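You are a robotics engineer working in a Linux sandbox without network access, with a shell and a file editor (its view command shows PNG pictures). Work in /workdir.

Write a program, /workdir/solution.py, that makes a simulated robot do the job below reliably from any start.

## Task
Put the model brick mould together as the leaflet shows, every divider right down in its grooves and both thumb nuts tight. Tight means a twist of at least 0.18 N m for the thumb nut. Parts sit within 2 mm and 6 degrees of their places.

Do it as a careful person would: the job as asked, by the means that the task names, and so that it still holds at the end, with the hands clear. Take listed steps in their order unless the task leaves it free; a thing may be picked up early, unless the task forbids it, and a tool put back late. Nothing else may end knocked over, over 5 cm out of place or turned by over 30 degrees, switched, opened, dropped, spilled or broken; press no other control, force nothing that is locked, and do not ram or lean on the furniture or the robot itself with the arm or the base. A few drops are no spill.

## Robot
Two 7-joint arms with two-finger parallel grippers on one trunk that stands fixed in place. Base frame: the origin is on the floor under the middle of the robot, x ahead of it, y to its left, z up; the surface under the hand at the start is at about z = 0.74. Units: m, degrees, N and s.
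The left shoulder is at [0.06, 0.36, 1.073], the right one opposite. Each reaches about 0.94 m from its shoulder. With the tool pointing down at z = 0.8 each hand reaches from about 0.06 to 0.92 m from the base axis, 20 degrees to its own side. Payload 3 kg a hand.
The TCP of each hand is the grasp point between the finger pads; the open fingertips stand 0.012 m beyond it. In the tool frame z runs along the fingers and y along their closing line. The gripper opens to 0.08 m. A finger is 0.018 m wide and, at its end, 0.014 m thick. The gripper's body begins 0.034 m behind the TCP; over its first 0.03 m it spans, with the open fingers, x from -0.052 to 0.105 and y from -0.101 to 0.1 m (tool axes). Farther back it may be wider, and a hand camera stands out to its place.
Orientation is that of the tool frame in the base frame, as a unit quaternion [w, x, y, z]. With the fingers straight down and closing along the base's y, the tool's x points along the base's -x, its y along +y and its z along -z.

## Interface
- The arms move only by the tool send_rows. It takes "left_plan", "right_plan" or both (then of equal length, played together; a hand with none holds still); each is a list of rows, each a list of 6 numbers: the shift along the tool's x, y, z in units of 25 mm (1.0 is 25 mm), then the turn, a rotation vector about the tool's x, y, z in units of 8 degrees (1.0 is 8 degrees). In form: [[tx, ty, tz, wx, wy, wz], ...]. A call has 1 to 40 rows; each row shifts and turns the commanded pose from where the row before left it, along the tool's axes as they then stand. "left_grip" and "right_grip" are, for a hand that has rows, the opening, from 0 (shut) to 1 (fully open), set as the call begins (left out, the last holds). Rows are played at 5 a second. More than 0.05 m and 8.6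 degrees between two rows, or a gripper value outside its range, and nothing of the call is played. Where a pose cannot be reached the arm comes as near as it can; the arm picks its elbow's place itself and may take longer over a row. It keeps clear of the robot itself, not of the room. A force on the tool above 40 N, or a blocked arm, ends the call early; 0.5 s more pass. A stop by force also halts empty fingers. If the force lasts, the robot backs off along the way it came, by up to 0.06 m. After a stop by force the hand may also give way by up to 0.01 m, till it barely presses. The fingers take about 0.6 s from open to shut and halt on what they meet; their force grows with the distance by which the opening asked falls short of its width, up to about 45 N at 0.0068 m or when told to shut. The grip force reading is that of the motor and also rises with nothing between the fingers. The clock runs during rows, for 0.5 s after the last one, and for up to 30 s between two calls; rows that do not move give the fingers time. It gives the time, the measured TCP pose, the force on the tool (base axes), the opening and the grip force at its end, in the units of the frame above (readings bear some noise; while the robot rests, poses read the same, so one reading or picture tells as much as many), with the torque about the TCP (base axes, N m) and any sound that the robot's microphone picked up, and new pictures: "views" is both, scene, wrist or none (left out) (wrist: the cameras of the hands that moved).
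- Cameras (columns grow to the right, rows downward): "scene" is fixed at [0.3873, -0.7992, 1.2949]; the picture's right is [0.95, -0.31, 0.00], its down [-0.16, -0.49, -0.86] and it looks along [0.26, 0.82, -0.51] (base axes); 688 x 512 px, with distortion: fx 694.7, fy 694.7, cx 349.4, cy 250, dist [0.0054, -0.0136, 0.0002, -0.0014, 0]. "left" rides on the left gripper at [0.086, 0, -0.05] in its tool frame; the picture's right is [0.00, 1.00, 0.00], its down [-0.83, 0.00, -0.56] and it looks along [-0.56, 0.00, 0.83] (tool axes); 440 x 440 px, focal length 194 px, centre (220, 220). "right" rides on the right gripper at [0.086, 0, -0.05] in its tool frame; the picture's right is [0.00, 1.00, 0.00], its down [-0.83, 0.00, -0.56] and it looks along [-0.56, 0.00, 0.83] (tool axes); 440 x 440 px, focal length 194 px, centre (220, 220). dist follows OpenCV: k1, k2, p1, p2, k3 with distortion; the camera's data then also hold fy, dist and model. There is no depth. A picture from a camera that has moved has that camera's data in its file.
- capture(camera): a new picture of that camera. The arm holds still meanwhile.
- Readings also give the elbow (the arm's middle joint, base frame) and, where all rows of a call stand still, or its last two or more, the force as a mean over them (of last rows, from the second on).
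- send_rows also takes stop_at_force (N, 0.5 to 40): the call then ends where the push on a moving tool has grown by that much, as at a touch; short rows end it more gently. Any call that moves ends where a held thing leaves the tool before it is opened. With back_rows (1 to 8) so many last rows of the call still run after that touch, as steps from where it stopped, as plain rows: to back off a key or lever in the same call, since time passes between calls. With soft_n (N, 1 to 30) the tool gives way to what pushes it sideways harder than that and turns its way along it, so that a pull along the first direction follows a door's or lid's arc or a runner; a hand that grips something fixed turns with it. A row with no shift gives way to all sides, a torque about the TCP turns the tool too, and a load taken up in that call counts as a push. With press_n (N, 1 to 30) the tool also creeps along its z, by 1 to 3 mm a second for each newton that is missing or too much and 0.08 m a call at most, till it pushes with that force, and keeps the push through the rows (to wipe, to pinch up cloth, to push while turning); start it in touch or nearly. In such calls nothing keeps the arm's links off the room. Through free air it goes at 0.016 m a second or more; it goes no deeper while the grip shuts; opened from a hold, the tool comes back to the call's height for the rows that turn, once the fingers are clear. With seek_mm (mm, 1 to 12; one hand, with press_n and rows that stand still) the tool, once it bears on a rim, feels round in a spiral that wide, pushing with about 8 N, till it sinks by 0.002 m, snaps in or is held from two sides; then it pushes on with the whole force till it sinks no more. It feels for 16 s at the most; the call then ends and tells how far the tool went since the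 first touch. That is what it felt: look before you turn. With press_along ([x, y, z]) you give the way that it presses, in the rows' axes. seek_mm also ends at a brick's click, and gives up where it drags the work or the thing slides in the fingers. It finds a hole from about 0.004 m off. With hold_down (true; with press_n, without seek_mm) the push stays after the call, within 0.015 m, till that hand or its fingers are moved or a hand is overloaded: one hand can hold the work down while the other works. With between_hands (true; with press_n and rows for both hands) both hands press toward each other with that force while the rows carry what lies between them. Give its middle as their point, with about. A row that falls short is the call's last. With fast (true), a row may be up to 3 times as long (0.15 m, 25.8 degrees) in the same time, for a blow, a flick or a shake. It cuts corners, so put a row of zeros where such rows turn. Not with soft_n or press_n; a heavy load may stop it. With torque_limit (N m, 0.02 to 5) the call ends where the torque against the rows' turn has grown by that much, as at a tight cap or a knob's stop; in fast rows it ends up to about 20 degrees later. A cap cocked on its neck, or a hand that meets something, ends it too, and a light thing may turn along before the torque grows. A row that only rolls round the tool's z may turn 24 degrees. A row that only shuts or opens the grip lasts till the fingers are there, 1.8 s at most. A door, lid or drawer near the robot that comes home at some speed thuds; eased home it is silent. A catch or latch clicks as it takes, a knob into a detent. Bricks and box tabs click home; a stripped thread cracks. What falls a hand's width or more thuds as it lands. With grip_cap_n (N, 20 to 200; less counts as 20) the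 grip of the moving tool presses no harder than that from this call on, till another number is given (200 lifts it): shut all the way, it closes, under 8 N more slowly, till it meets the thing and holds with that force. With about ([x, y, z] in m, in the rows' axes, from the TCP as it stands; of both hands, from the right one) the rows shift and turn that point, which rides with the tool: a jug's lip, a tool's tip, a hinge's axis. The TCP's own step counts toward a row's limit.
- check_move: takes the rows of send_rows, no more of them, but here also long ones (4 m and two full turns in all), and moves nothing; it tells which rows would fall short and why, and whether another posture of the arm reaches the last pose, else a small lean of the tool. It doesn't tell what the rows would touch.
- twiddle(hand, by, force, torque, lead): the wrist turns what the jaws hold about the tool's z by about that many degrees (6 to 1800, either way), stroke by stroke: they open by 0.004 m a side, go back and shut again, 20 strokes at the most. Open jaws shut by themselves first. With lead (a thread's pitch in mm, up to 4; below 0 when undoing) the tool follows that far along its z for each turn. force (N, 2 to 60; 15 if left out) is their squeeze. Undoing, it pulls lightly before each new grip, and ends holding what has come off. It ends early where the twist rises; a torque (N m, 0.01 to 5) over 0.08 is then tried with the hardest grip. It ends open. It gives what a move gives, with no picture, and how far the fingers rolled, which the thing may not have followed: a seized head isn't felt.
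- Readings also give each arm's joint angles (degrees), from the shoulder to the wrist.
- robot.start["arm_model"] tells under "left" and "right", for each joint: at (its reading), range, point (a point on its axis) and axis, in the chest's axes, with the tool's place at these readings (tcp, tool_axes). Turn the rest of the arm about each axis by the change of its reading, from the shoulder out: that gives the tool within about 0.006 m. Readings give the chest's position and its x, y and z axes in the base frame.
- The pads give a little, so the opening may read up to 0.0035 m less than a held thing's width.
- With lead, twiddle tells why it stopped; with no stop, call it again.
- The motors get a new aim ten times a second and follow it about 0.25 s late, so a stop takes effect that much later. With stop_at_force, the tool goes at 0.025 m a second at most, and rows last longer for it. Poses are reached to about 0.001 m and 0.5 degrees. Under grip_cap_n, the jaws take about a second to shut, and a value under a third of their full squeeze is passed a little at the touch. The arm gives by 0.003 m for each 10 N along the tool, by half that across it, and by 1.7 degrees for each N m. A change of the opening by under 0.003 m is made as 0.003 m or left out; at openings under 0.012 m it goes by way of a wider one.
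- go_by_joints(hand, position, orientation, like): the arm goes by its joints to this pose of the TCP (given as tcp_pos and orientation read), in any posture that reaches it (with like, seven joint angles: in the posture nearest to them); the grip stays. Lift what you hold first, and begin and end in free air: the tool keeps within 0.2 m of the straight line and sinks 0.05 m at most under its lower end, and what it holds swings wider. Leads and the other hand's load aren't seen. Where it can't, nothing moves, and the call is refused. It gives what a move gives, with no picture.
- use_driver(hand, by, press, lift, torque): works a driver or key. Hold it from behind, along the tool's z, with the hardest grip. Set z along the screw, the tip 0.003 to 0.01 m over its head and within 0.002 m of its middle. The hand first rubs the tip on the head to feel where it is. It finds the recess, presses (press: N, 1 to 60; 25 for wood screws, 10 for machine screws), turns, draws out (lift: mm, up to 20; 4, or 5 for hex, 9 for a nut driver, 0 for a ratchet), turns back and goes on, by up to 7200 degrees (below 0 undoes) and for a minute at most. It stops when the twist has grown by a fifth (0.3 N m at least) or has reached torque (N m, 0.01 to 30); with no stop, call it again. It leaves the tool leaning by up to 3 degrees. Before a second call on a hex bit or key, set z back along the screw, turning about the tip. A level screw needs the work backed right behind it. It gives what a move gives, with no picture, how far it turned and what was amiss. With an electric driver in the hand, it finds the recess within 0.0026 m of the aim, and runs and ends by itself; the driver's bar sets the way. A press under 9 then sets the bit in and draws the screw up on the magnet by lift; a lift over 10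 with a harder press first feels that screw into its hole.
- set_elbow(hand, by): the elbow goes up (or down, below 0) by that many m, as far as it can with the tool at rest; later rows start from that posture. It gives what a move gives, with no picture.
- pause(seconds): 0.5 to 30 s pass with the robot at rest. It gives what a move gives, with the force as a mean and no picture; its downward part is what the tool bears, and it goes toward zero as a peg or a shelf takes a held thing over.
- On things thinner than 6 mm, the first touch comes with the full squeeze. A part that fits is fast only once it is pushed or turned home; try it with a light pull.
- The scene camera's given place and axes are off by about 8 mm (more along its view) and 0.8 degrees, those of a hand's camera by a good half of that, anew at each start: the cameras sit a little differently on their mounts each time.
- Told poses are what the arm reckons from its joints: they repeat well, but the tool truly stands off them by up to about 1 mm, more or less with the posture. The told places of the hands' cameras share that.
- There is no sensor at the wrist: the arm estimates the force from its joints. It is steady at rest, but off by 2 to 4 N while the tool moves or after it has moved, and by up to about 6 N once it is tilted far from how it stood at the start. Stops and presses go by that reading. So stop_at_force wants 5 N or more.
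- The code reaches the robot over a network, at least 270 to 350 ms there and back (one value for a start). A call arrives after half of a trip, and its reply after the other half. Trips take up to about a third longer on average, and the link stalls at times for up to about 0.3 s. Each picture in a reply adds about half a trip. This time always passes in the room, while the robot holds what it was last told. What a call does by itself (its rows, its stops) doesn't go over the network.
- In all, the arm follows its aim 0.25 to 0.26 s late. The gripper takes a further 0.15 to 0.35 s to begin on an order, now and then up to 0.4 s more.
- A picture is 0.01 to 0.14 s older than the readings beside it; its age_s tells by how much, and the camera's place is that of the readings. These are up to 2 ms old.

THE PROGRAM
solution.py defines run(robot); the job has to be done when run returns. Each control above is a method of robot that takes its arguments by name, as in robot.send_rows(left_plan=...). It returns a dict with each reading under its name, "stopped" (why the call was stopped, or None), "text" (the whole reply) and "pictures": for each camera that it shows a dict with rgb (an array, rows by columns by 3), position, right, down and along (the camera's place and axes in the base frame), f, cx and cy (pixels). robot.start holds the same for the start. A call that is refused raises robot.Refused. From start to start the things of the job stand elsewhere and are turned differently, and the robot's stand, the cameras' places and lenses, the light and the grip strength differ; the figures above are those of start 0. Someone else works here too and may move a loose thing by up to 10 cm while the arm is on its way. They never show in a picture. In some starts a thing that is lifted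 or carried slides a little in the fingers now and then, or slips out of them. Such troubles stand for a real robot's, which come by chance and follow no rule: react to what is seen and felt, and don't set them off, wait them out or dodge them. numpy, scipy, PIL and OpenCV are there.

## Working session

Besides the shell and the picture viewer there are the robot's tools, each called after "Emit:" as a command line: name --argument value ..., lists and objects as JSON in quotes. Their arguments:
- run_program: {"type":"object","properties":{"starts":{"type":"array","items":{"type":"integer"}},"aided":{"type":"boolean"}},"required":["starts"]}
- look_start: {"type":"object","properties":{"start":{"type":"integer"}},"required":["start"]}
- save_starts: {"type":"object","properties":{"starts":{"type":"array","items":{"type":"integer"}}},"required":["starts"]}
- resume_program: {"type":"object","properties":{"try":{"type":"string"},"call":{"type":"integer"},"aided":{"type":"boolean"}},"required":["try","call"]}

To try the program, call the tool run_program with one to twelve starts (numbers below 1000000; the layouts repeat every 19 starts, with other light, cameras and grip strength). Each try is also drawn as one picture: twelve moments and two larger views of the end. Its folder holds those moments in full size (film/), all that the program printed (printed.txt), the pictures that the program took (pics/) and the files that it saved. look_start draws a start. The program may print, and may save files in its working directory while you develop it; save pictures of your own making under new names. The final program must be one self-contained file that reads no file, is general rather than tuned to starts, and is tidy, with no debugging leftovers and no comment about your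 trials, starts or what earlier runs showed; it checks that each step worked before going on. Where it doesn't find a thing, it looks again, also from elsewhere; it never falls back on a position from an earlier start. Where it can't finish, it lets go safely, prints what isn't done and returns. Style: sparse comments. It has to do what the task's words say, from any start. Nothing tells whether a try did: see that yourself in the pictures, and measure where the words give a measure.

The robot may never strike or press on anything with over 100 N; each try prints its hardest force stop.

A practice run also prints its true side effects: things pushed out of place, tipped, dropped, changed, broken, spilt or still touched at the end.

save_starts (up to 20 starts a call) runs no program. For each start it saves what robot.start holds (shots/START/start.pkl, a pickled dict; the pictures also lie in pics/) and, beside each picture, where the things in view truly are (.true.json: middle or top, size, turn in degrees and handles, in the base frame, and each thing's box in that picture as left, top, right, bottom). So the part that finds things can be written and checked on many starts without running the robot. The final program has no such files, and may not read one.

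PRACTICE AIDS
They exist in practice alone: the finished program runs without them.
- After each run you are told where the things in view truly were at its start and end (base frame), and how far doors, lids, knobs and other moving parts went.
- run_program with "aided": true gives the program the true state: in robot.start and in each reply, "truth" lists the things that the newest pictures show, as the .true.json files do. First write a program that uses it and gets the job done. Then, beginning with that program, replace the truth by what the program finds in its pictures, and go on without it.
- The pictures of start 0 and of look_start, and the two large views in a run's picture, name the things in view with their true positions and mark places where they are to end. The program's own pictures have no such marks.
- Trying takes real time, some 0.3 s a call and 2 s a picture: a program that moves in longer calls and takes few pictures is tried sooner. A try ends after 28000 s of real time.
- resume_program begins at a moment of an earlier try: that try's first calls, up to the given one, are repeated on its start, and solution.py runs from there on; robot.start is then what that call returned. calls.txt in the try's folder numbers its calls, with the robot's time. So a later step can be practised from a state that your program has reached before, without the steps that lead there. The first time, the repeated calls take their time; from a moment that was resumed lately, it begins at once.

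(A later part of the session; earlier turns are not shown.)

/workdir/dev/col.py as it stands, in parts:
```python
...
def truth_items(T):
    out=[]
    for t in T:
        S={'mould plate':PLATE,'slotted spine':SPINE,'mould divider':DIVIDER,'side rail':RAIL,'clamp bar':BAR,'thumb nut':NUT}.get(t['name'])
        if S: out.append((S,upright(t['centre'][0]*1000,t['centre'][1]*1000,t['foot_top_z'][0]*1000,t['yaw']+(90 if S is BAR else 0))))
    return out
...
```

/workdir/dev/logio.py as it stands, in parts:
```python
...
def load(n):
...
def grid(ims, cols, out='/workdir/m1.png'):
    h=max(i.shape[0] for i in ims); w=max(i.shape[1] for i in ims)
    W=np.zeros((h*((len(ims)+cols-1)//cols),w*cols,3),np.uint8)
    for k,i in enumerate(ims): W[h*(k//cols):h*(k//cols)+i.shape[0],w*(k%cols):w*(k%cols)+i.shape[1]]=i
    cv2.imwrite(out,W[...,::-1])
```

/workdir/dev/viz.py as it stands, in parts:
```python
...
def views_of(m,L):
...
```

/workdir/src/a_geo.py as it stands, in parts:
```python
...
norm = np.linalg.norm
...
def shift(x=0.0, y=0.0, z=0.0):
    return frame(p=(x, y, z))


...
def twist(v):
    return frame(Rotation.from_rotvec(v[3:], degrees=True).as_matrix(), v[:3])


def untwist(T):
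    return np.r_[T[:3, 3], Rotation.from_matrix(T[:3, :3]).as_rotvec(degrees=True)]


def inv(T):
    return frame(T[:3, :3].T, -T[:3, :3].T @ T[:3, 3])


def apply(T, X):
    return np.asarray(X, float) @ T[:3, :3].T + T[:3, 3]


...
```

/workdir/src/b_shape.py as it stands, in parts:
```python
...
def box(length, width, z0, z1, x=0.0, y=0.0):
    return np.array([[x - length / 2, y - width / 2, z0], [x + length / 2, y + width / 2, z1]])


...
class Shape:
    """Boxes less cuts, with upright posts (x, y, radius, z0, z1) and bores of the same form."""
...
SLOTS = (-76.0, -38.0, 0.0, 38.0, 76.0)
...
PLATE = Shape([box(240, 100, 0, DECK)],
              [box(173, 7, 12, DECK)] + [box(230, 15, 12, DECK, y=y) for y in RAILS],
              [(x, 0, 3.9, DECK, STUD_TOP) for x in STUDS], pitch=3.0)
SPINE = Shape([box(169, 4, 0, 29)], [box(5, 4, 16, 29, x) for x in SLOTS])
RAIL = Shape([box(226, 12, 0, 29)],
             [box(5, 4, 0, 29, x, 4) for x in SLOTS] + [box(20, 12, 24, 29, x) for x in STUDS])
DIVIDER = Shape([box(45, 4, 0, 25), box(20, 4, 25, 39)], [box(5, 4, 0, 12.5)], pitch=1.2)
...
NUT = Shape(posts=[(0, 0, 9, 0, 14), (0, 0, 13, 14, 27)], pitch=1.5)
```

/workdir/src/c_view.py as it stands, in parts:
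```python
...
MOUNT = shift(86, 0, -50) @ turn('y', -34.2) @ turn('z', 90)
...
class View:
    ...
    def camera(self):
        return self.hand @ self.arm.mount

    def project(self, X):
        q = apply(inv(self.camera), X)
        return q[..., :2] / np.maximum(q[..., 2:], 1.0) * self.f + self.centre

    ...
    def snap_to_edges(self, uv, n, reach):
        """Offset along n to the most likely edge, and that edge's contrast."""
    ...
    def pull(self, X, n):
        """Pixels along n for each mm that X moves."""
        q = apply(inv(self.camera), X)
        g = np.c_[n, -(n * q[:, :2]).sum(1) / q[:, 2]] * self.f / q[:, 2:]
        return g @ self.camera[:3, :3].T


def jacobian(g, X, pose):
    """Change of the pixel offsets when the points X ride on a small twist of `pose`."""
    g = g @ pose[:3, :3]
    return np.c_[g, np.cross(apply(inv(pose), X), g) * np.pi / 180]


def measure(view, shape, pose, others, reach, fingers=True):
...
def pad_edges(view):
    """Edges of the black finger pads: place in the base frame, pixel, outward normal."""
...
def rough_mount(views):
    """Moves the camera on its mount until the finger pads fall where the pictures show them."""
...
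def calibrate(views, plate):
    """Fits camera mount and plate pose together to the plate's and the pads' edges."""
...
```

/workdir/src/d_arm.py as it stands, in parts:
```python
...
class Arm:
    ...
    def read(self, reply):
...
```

View /workdir/m1.png

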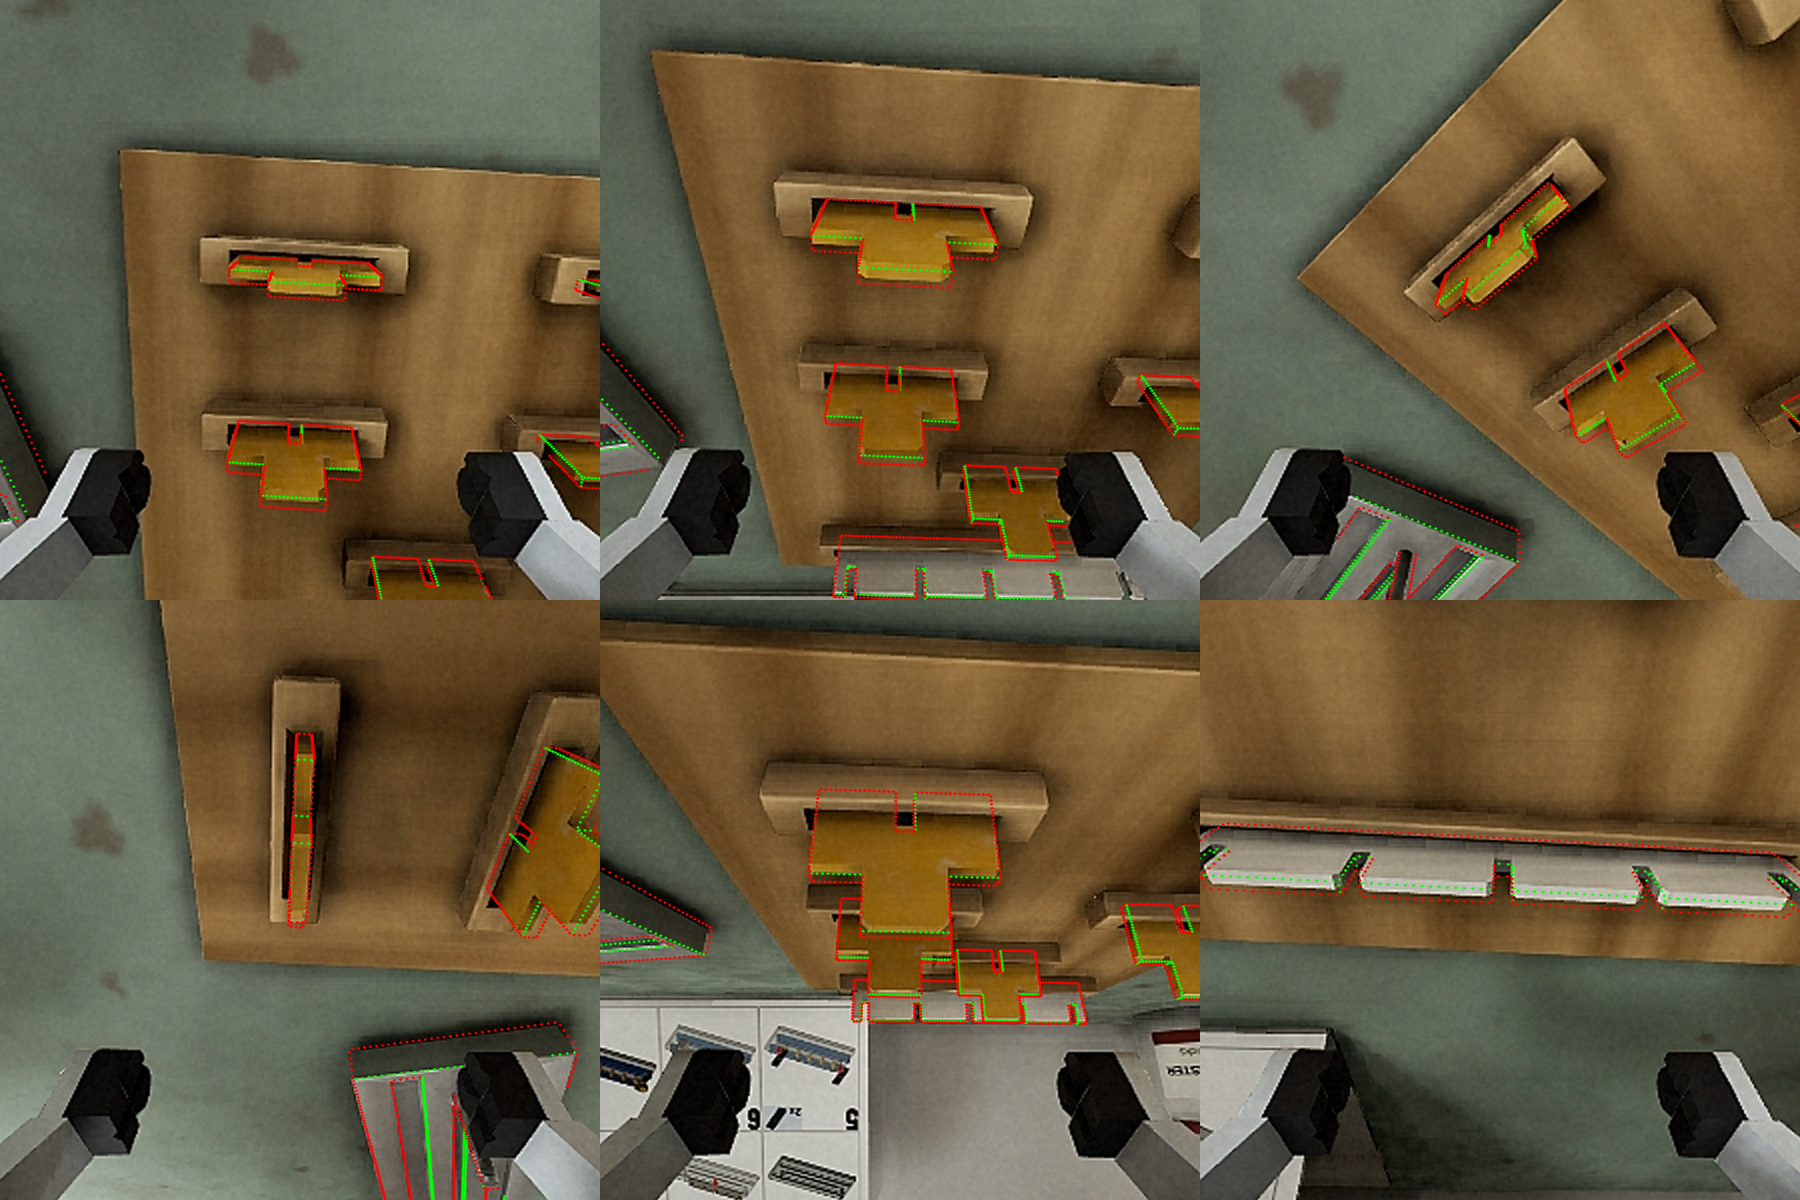

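View /workdir/m2.png

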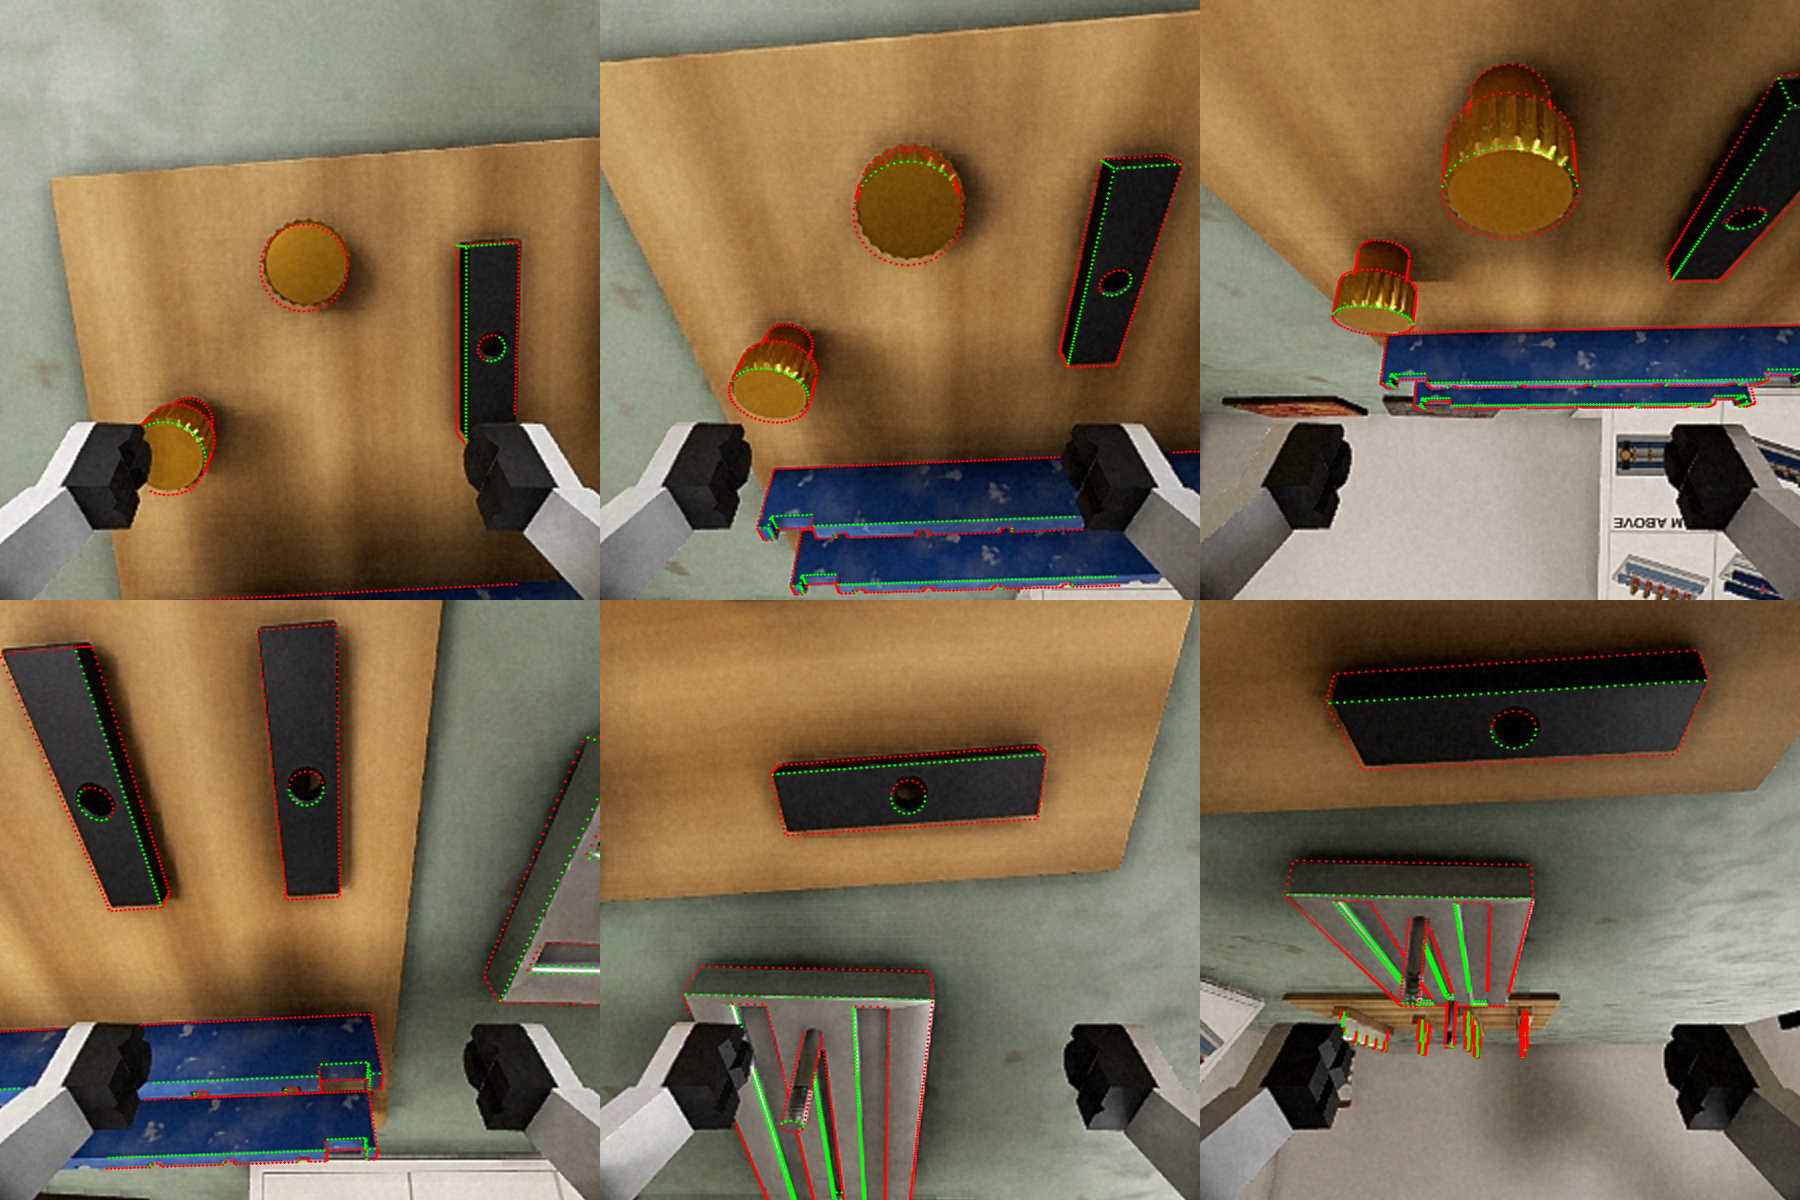

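```bash
cd /workdir; export OMP_NUM_THREADS=1 OPENBLAS_NUM_THREADS=1
cat > dev/s2.py <<'E'
from col import *
def getv(s,h):
    L=load(f'runs/006_start{s}'); mount,bias,Ts=pickle.load(open(f'dev/s{s}.pkl','rb'))
    arms,V=views_of(m,L); V=V[6:]; items=truth_items(L[0][2]['truth'])
    arms[h].mount=mount
    for v in V: v.tool=shift(z=-bias)@v.tool
    return V,[(S,T) for (S,_),T in zip(items,Ts)]
def rect(v,T,ax,off,ra,rb,k=10,gain=1.0):
    a=np.arange(ra[0],ra[1],1/k); b=np.arange(rb[1],rb[0],-1/k); A,B=np.meshgrid(a,b); X=np.zeros(A.shape+(3,))
    i,j=[q for q in range(3) if q!=ax]; X[...,i]=A; X[...,j]=B; X[...,ax]=off
    uv=v.project(apply(T,X)).astype(np.float32); im=cv2.remap(v.rgb,uv,None,cv2.INTER_CUBIC); im=np.clip(im*gain,0,255).astype(np.uint8)
    for x in range(int(np.ceil(ra[0]/5))*5,int(ra[1]),5):
        for y in range(int(np.ceil(rb[0]/5))*5,int(rb[1]),5):
            cv2.circle(im,(int((x-ra[0])*k),int((rb[1]-y)*k)),2 if x and y else 3,(255,0,0) if x and y else (0,255,255),-1)
    return im
if __name__=='__main__':
    V,I=getv(7,'left'); D=min([T for S,T in I if S is DIVIDER],key=lambda T:T[0,3]); S=[T for S,T in I if S is SPINE][0]
    ims=[rect(V[4],D,1,-2,(-30,30),(-2,44),gain=1.4),rect(V[1],D,1,-2,(-30,30),(-2,44),gain=1.4),rect(V[3],D,2,39,(-30,30),(-23,23),gain=1.4),rect(V[9],S,1,-2,(30,90),(-2,44)),rect(V[9],S,1,-2,(-30,30),(-2,44)),rect(V[7],S,1,-2,(30,90),(-2,44))]
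    V,I=getv(12,'right'); A=min([T for S,T in I if S is RAIL],key=lambda T:T[0,3]); N=min([T for S,T in I if S is NUT],key=lambda T:T[0,3])
    ims+=[rect(V[8],A,1,-6,(-120,-60),(-2,44),gain=1.8),rect(V[7],A,2,29,(-120,-60),(-23,23),gain=1.8),rect(V[10],A,1,6,(-120,-60),(-2,44),gain=1.8)]
    grid(ims,3)
E
PYTHONPATH=dev python3 dev/s2.py
```

```text
Traceback (most recent call last):
  File "/workdir/dev/s2.py", line 1, in <module>
    from col import *
  File "/workdir/dev/col.py", line 1, in <module>
    from viz import *
  File "/workdir/dev/viz.py", line 2, in <module>
    from logio import *
  File "/workdir/dev/logio.py", line 1, in <module>
    import pickle, cv2, glob, numpy as np
ModuleNotFoundError: No module named 'cv2'
```

View /workdir/m1.png

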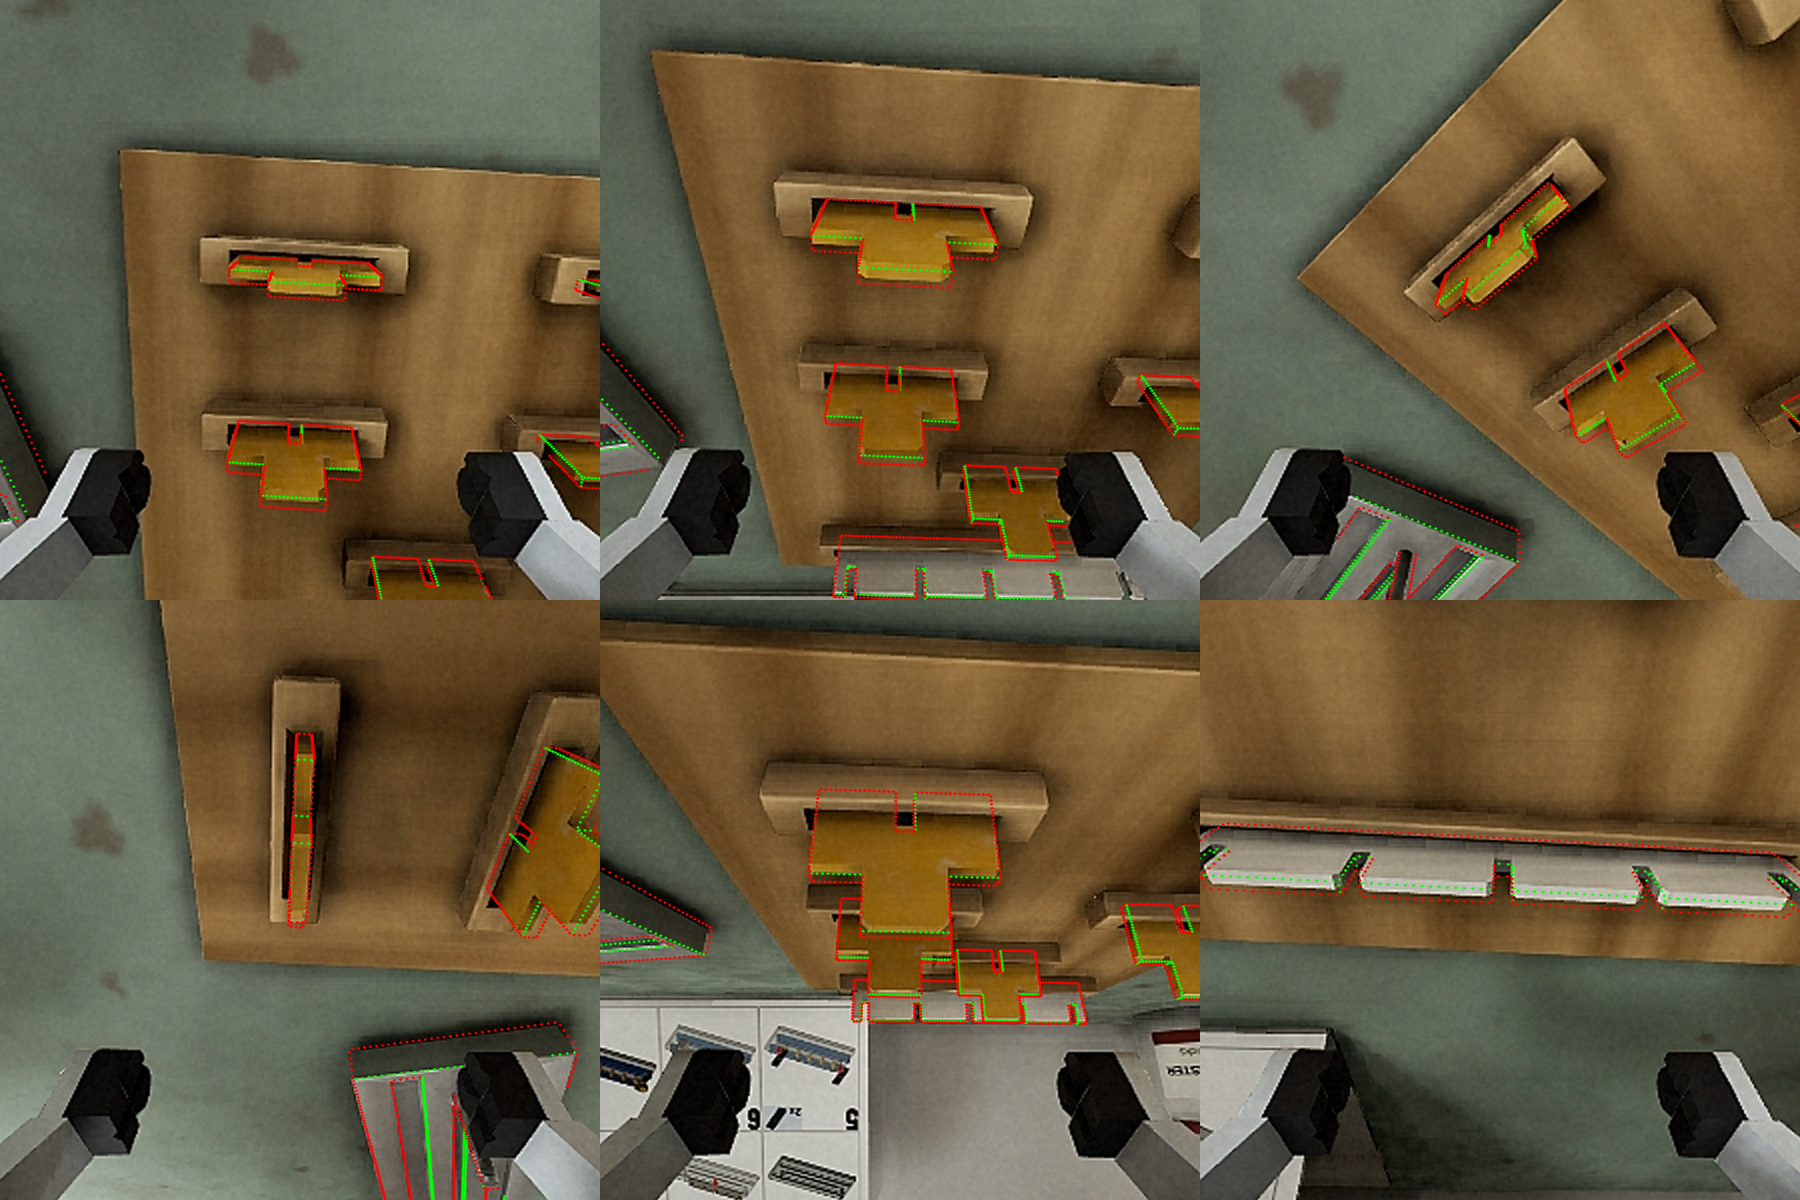

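```bash
cd /workdir; export OMP_NUM_THREADS=1 OPENBLAS_NUM_THREADS=1; python3 dev/s2.py
```

```text
(no output)
```

View /workdir/m1.png

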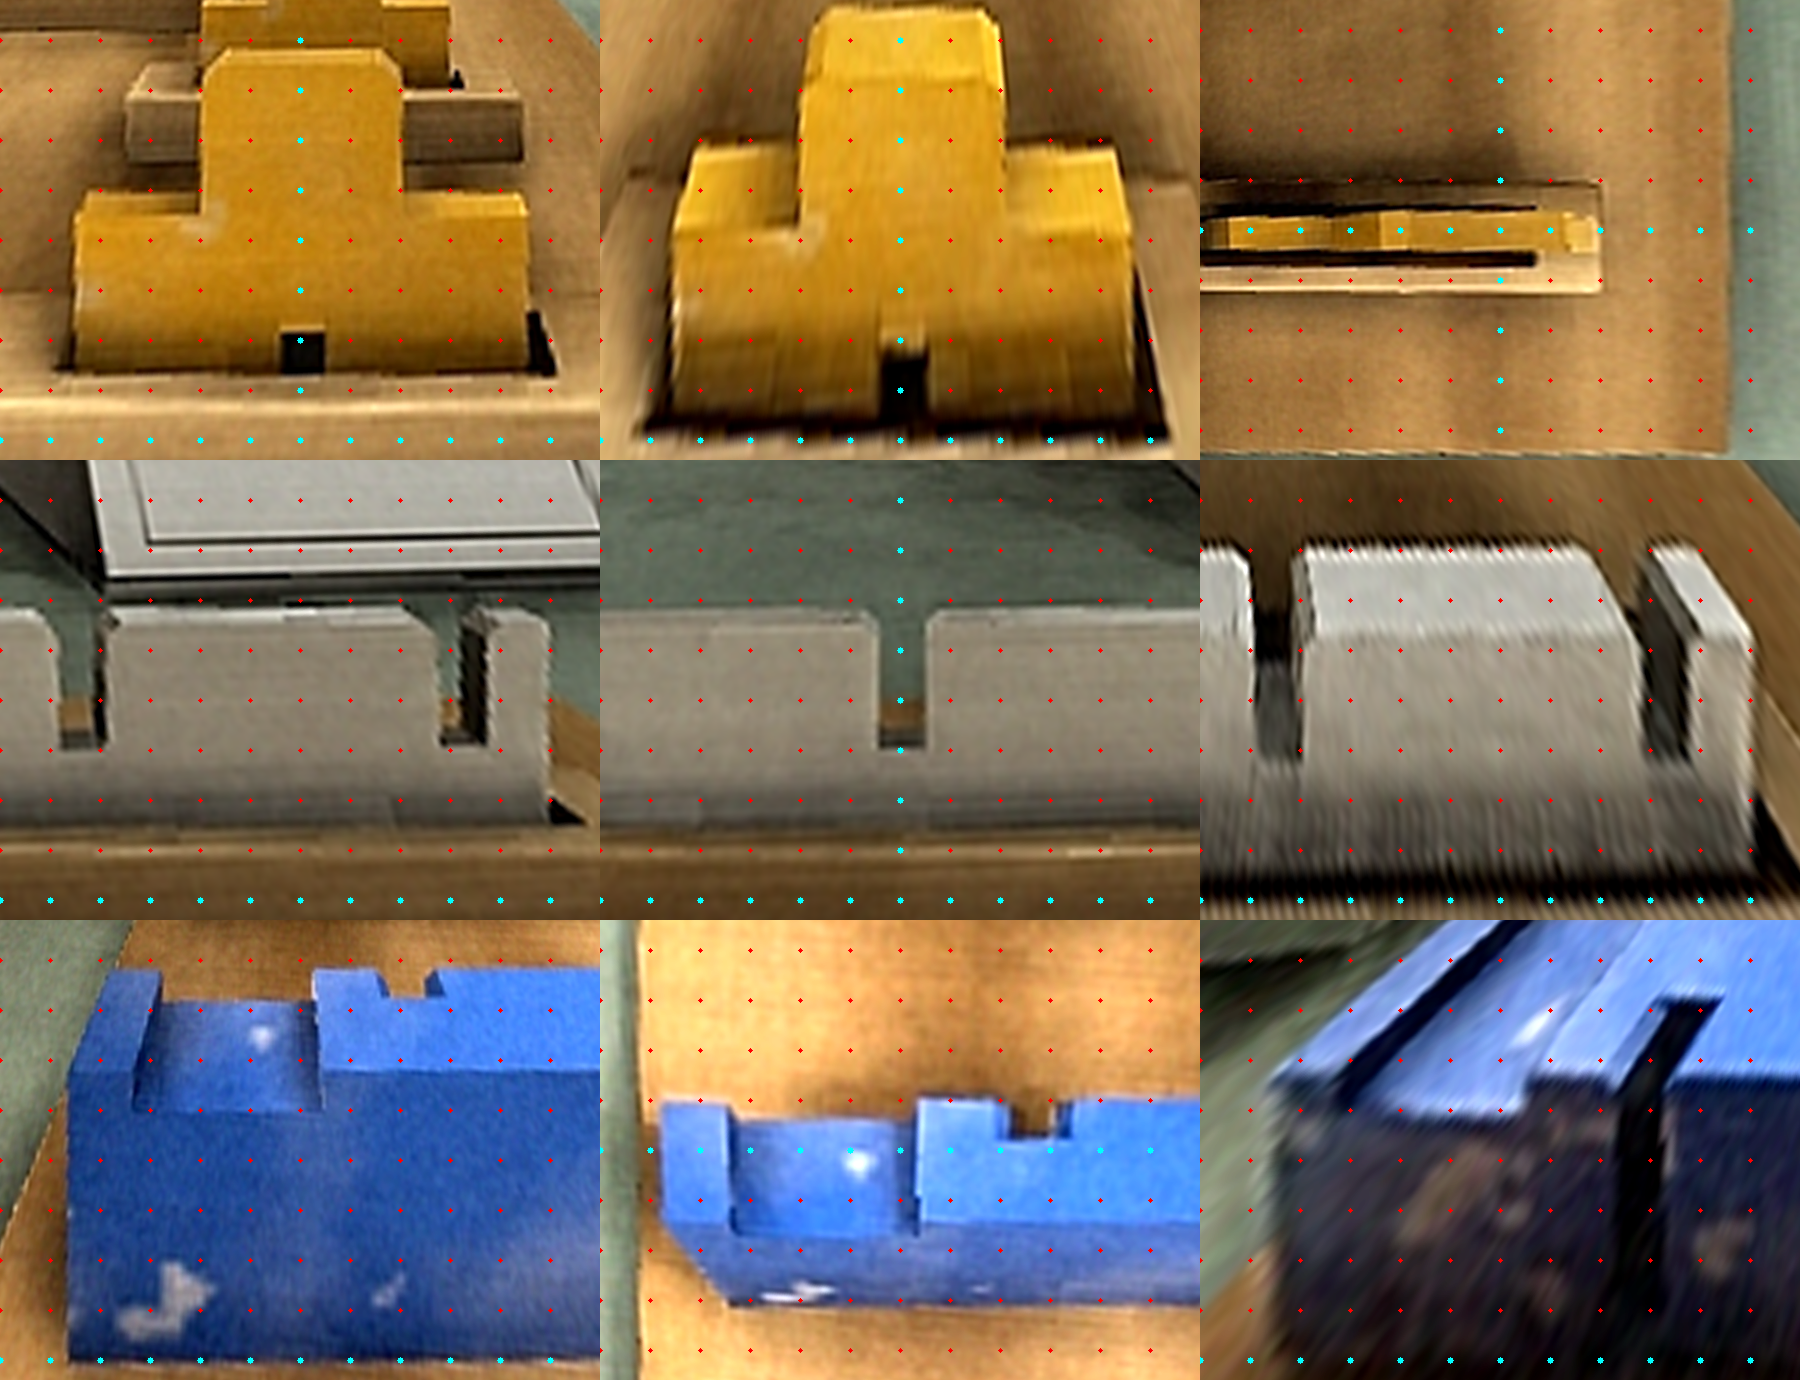

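```bash
cd /workdir; export OMP_NUM_THREADS=1 OPENBLAS_NUM_THREADS=1
python3 - <<'E'
import re
s=open('src/b_shape.py').read()
i=s.index('SPINE =')
s=s[:i]+'''SPINE = Shape([box(169, 4, 0, 29)], [box(4.8, 4, 16.5, 29, x) for x in SLOTS])
RAIL = Shape([box(226, 12, 0, 29)],
             [box(4.8, 4, 0, 29, x, 4) for x in SLOTS] + [box(19, 12, 25, 29, x) for x in (-97.3, 97.3)])
DIVIDER = Shape([box(45, 4, 0, 25), box(20, 4, 25, 39)], [box(4.7, 4, 0, 12.7)], pitch=1.2)
BAR = Shape([box(74, 18, 0, 9)], bores=[(0, 0, 4.7, 0, 9)], pitch=1.5)
NUT = Shape(posts=[(0, 0, 9, 0, 14), (0, 0, 12.7, 14, 27)], pitch=1.5)
HOLDER = Shape([box(60, 14, 0, 10)])
'''
open('src/b_shape.py','w').write(s)
E
cat > dev/s3.py <<'E'
from col import *
def bundle(V,items,use,free_f=True):
    arm=V[0].arm; n=len(items); P0=[T for S,T in items]; P=list(P0); f0=193.5; df=0
    sig=np.r_[[6]*3,[.6]*3, 2 if free_f else 1e-3, [5,5,3,.1,.1,3]*n, ([.3]*3+[.02]*3)*len(V)]
    for reach in (4,4,3,3,2,2,2,2):
        st=np.concatenate([untwist(inv(MOUNT)@arm.mount),[df]]+[untwist(inv(a)@b) for a,b in zip(P0,P)]+[untwist(v.drift) for v in V])
        H=np.diag(sig**-2.); b=-st/sig**2; res=[]
        for i,v in enumerate(V):
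            v.f=f0+df
            for k,(S,_) in enumerate(items):
                if not use(S): continue
                oth=[(items[j][0],P[j]) for j in range(n) if j!=k]
                if S is DIVIDER: oth.append((HOLDER,P[k]))
                if S is SPINE: oth.append((Shape([box(184,14,0,10)]),P[k]))
                X,g,off,w,sh=measure(v,S,P[k],oth,reach)
                if not len(X): continue
                w=w*(norm(X-v.camera[:3,3],axis=1)<260)
                J=np.zeros((len(X),len(b))); J[:,:6]=-jacobian(g,X,v.camera); q=apply(inv(v.camera),X); gc=g@v.camera[:3,:3]
                J[:,6]=(gc[:,:2]*q[:,:2]).sum(1)/v.f
                J[:,7+6*k:13+6*k]=jacobian(g,X,P[k]); J[:,7+6*n+6*i:13+6*n+6*i]=-jacobian(g,X,v.hand)
                H+=J.T@(J*w[:,None]); b+=J.T@(w*off); res.append(((w*off**2).sum(),w.sum()))
            if v.gap>3:
                X,uv,nn=pad_edges(v); off,c=v.snap_to_edges(uv,nn,3); w=np.clip((c-8)/12,0,1)/(1+off**2)**2
                g=v.pull(X,nn); q=apply(inv(v.camera),X); gc=g@v.camera[:3,:3]
                J=np.c_[-jacobian(g,X,v.camera),(gc[:,:2]*q[:,:2]).sum(1)/v.f]; H[:7,:7]+=J.T@(J*w[:,None]); b[:7]+=J.T@(w*off)
        d=np.linalg.solve(H,b); arm.mount=arm.mount@twist(d[:6]); df+=d[6]
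        for k in range(n): P[k]=P[k]@twist(d[7+6*k:13+6*k])
        for i,v in enumerate(V): v.drift=v.drift@twist(d[7+6*n+6*i:13+6*n+6*i])
    r=np.sum(res,0); print('rms',np.sqrt(r[0]/r[1]),'df',df,'mount',untwist(inv(MOUNT)@arm.mount))
    for k,(S,T) in enumerate(items):
        if use(S): print('  ',S.bounds[1],P[k][:3,3]-T[:3,3])
    print(np.array([v.drift[:3,3]@v.tool[:3,:3].T for v in V]).T)
    return P
if __name__=='__main__':
  for s,h,us in ((7,'left',(PLATE,DIVIDER,SPINE)),(12,'right',(PLATE,RAIL,BAR,NUT))):
    L=load(f'runs/006_start{s}'); arms,V=views_of(m,L); V=V[2:]; items=truth_items(L[0][2]['truth'])
    rough_mount(V[:1]); P=calibrate(V[:4],items[0][1]); print(P[:3,3]-items[0][1][:3,3],untwist(inv(MOUNT)@arms[h].mount))
    for ff in (False,True): PP=bundle(V,items,lambda S:S in us,ff)
E
python3 dev/s3.py; python3 -c "
import tab
print([t for t in tab.load(7) if 'plate' in t['name']])"
```

```text
[-1.1  -0.97 -0.32] [-1.35 -7.28  2.69 -0.46 -0.   -0.37]
rms 0.3079180198073491 df -1.36918362665914e-06 mount [-1.58 -7.11  2.74 -0.39  0.08 -0.44]
   [120.  50.  55.] [-1.01 -1.17 -0.19]
   [84.5  2.  29. ] [-1.03 -0.42 -0.6 ]
   [22.5  2.  39. ] [ 0.24  0.91 -1.01]
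   [22.5  2.  39. ] [-1.01 -0.22 -0.1 ]
   [22.5  2.  39. ] [-0.16  0.48 -0.14]
   [22.5  2.  39. ] [-0.54 -0.48  0.23]
   [22.5  2.  39. ] [-0.75 -0.68 -0.25]
[[ 0.17 -0.25 -0.05  0.16  0.08  0.1  -0.14 -0.28 -0.08 -0.04  0.61  0.28 -0.32 -0.23]
 [-0.38 -0.28 -0.27  0.2   0.09  0.26 -0.07  0.06  0.37 -0.03  0.07 -0.11 -0.16  0.25]
 [ 0.41  0.08  0.14  0.03 -0.46  0.03 -0.26 -0.09  0.05 -0.12  0.63  0.37 -0.29 -0.51]]
rms 0.30617416541877845 df -0.26252046708259735 mount [-1.64 -7.09  2.86 -0.38  0.1  -0.45]
   [120.  50.  55.] [-1.03 -1.17 -0.14]
   [84.5  2.  29. ] [-1.07 -0.4  -0.64]
   [22.5  2.  39. ] [ 0.56  1.9  -1.35]
   [22.5  2.  39. ] [-0.37 -0.29 -0.32]
   [22.5  2.  39. ] [-0.11  0.5   0.02]
   [22.5  2.  39. ] [-0.43 -0.47  0.33]
   [22.5  2.  39. ] [-0.71 -0.67 -0.08]
[[ 0.22 -0.22 -0.05  0.12  0.19  0.21 -0.06 -0.53 -0.06 -0.08  0.61  0.26 -0.33 -0.27]
 [-0.39 -0.27 -0.29  0.16  0.11  0.24 -0.08  0.11  0.35 -0.07  0.09 -0.07 -0.17  0.28]
 [ 0.39  0.09  0.19  0.07 -0.51  0.01 -0.21 -0.15  0.06  0.01  0.55  0.34 -0.26 -0.56]]
[-0.39  0.57 -0.54] [-1.49  0.2   4.23 -0.2  -0.23 -0.  ]
rms 0.32130052381903 df -3.806709856561368e-06 mount [-1.55  0.28  4.35 -0.18 -0.22 -0.03]
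   [120.  50.  55.] [-0.49  0.96 -0.35]
   [113.   6.  29.] [-0.72 -0.3  -1.92]
   [37.  9.  9.] [-1.24  0.64 -1.88]
   [113.   6.  29.] [-0.74 -0.35 -1.91]
   [37.  9.  9.] [-0.52  0.48 -1.38]
   [12.7  12.69 27.  ] [-0.72 -0.68 -1.28]
   [12.7  12.69 27.  ] [-0.85 -0.6  -0.91]
[[ 0.13 -0.24 -0.75  0.37  0.69  0.27 -0.97  0.15  0.01  0.12  0.08  0.16 -0.22  0.41 -0.19]
 [ 0.48  0.57  0.77 -0.22 -0.75 -0.42  0.19  0.13  0.76 -0.5  -0.34 -0.42 -0.14  0.08 -0.2 ]
 [ 0.2   0.09  0.16  0.36 -0.22 -0.07 -0.19  0.05  0.1   0.63 -0.04 -0.09 -0.37 -0.44 -0.07]]
rms 0.32302440631594165 df -0.8231054902808951 mount [-1.51  0.34  4.71 -0.14 -0.23 -0.02]
   [120.  50.  55.] [-0.62  1.02 -0.21]
   [113.   6.  29.] [-0.96 -0.27 -1.8 ]
   [37.  9.  9.] [-1.38  0.65 -1.85]
   [113.   6.  29.] [-1.57 -0.2   0.23]
   [37.  9.  9.] [-0.96  0.45 -1.42]
   [12.7  12.69 27.  ] [-0.77 -0.74 -1.07]
   [12.7  12.69 27.  ] [-0.87 -0.77 -0.93]
[[ 0.22 -0.23 -0.56  0.24  0.59  0.11 -0.93  0.1  -0.2   0.01  0.46  0.44 -0.25  0.35 -0.33]
 [ 0.52  0.61  0.86 -0.12 -0.87 -0.49  0.13  0.15  0.79 -0.47 -0.44 -0.43 -0.12  0.02 -0.16]
 [ 0.12  0.07  0.11  0.41 -0.34 -0.12 -0.18  0.01  0.21  0.63 -0.08  0.1  -0.51 -0.36 -0.  ]]
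[{'name': 'mould plate', 'centre': [0.666, -0.028, 0.768], 'size': [0.24, 0.1, 0.055], 'yaw': -77.0, 'tilt': 0, 'foot_top_z': [0.74, 0.795], 'box': [303, 204, 440, 266]}]
```

```bash
cd /workdir; export OMP_NUM_THREADS=1 OPENBLAS_NUM_THREADS=1
cat > dev/s4.py <<'E'
from col import *
# residual offsets (mm along z or outward) of groups of plate edges after calibration
for s,h in ((4,'right'),(0,'right'),(13,'right'),(2,'left'),(11,'left')):
    L=load(f'runs/005_start{s}'); arms,V=views_of(m,L); V=[v for v in V[2:] if v.arm.name==h and v.gap>3]; items=truth_items(L[0][2]['truth'])
    rough_mount(V[:1]); P=calibrate(V,items[0][1])
    rows=[]
    for v in V:
        X,g,off,w,sh=measure(v,PLATE,P,(),3); rows.append(np.c_[apply(inv(P),X),g@P[:3,:3],off,w])
    A=np.concatenate(rows); x,y,z=A[:,:3].T; g=A[:,3:6]; off,w=A[:,6:].T
    outer=(abs(x)>119.9)|(abs(y)>49.9); stud=(abs(abs(x)-98)<4.1)&(abs(y)<4.1)
    B={'tx':g[:,0],'ty':g[:,1],'tz':g[:,2],'len':outer*g[:,0]*x/120,'wid':outer*g[:,1]*y/50,'foot':outer*(z<.1)*g[:,2],'top':stud*(z>54.9)*g[:,2],'floor':(abs(z-12)<.01)*~outer*g[:,2],
       'studx':stud*g[:,0]*np.sign(x),'raily':~outer*(abs(y)>10)*g[:,1]*np.sign(y),'railw':~outer*(abs(y)>10)*g[:,1]*np.sign(y)*(abs(y)-25)/7.5,'spw':~outer*~stud*(abs(y)<10)*g[:,1]*y/3.5}
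    J=np.array(list(B.values())).T; d=np.linalg.solve(J.T@(J*w[:,None])+np.eye(len(B))*.1,J.T@(w*off))
    print(s,h,'%.1f'%P[2,3],' '.join(f'{k} {q:.2f}' for k,q in zip(B,d)))
E
python3 dev/s4.py
```

```text
4 right 741.0 tx -0.00 ty -0.05 tz -0.09 len 0.05 wid 0.04 foot 0.70 top -0.09 floor 0.83 studx -0.30 raily -0.04 railw -0.12 spw -0.15
0 right 741.2 tx -0.06 ty -0.05 tz -0.10 len 0.13 wid 0.06 foot 0.44 top -0.21 floor 0.97 studx -0.21 raily -0.11 railw -0.15 spw -0.11
13 right 740.4 tx -0.01 ty -0.06 tz -0.10 len 0.06 wid 0.06 foot 0.66 top -0.05 floor 1.12 studx -0.21 raily -0.06 railw -0.13 spw -0.15
2 left 740.1 tx 0.03 ty -0.02 tz -0.09 len 0.21 wid 0.07 foot 0.45 top -0.09 floor 0.25 studx -0.16 raily -0.00 railw -0.03 spw -0.09
11 left 739.5 tx 0.06 ty -0.01 tz -0.07 len 0.13 wid 0.01 foot 0.57 top -0.09 floor 0.36 studx -0.18 raily -0.03 railw -0.03 spw -0.02
```

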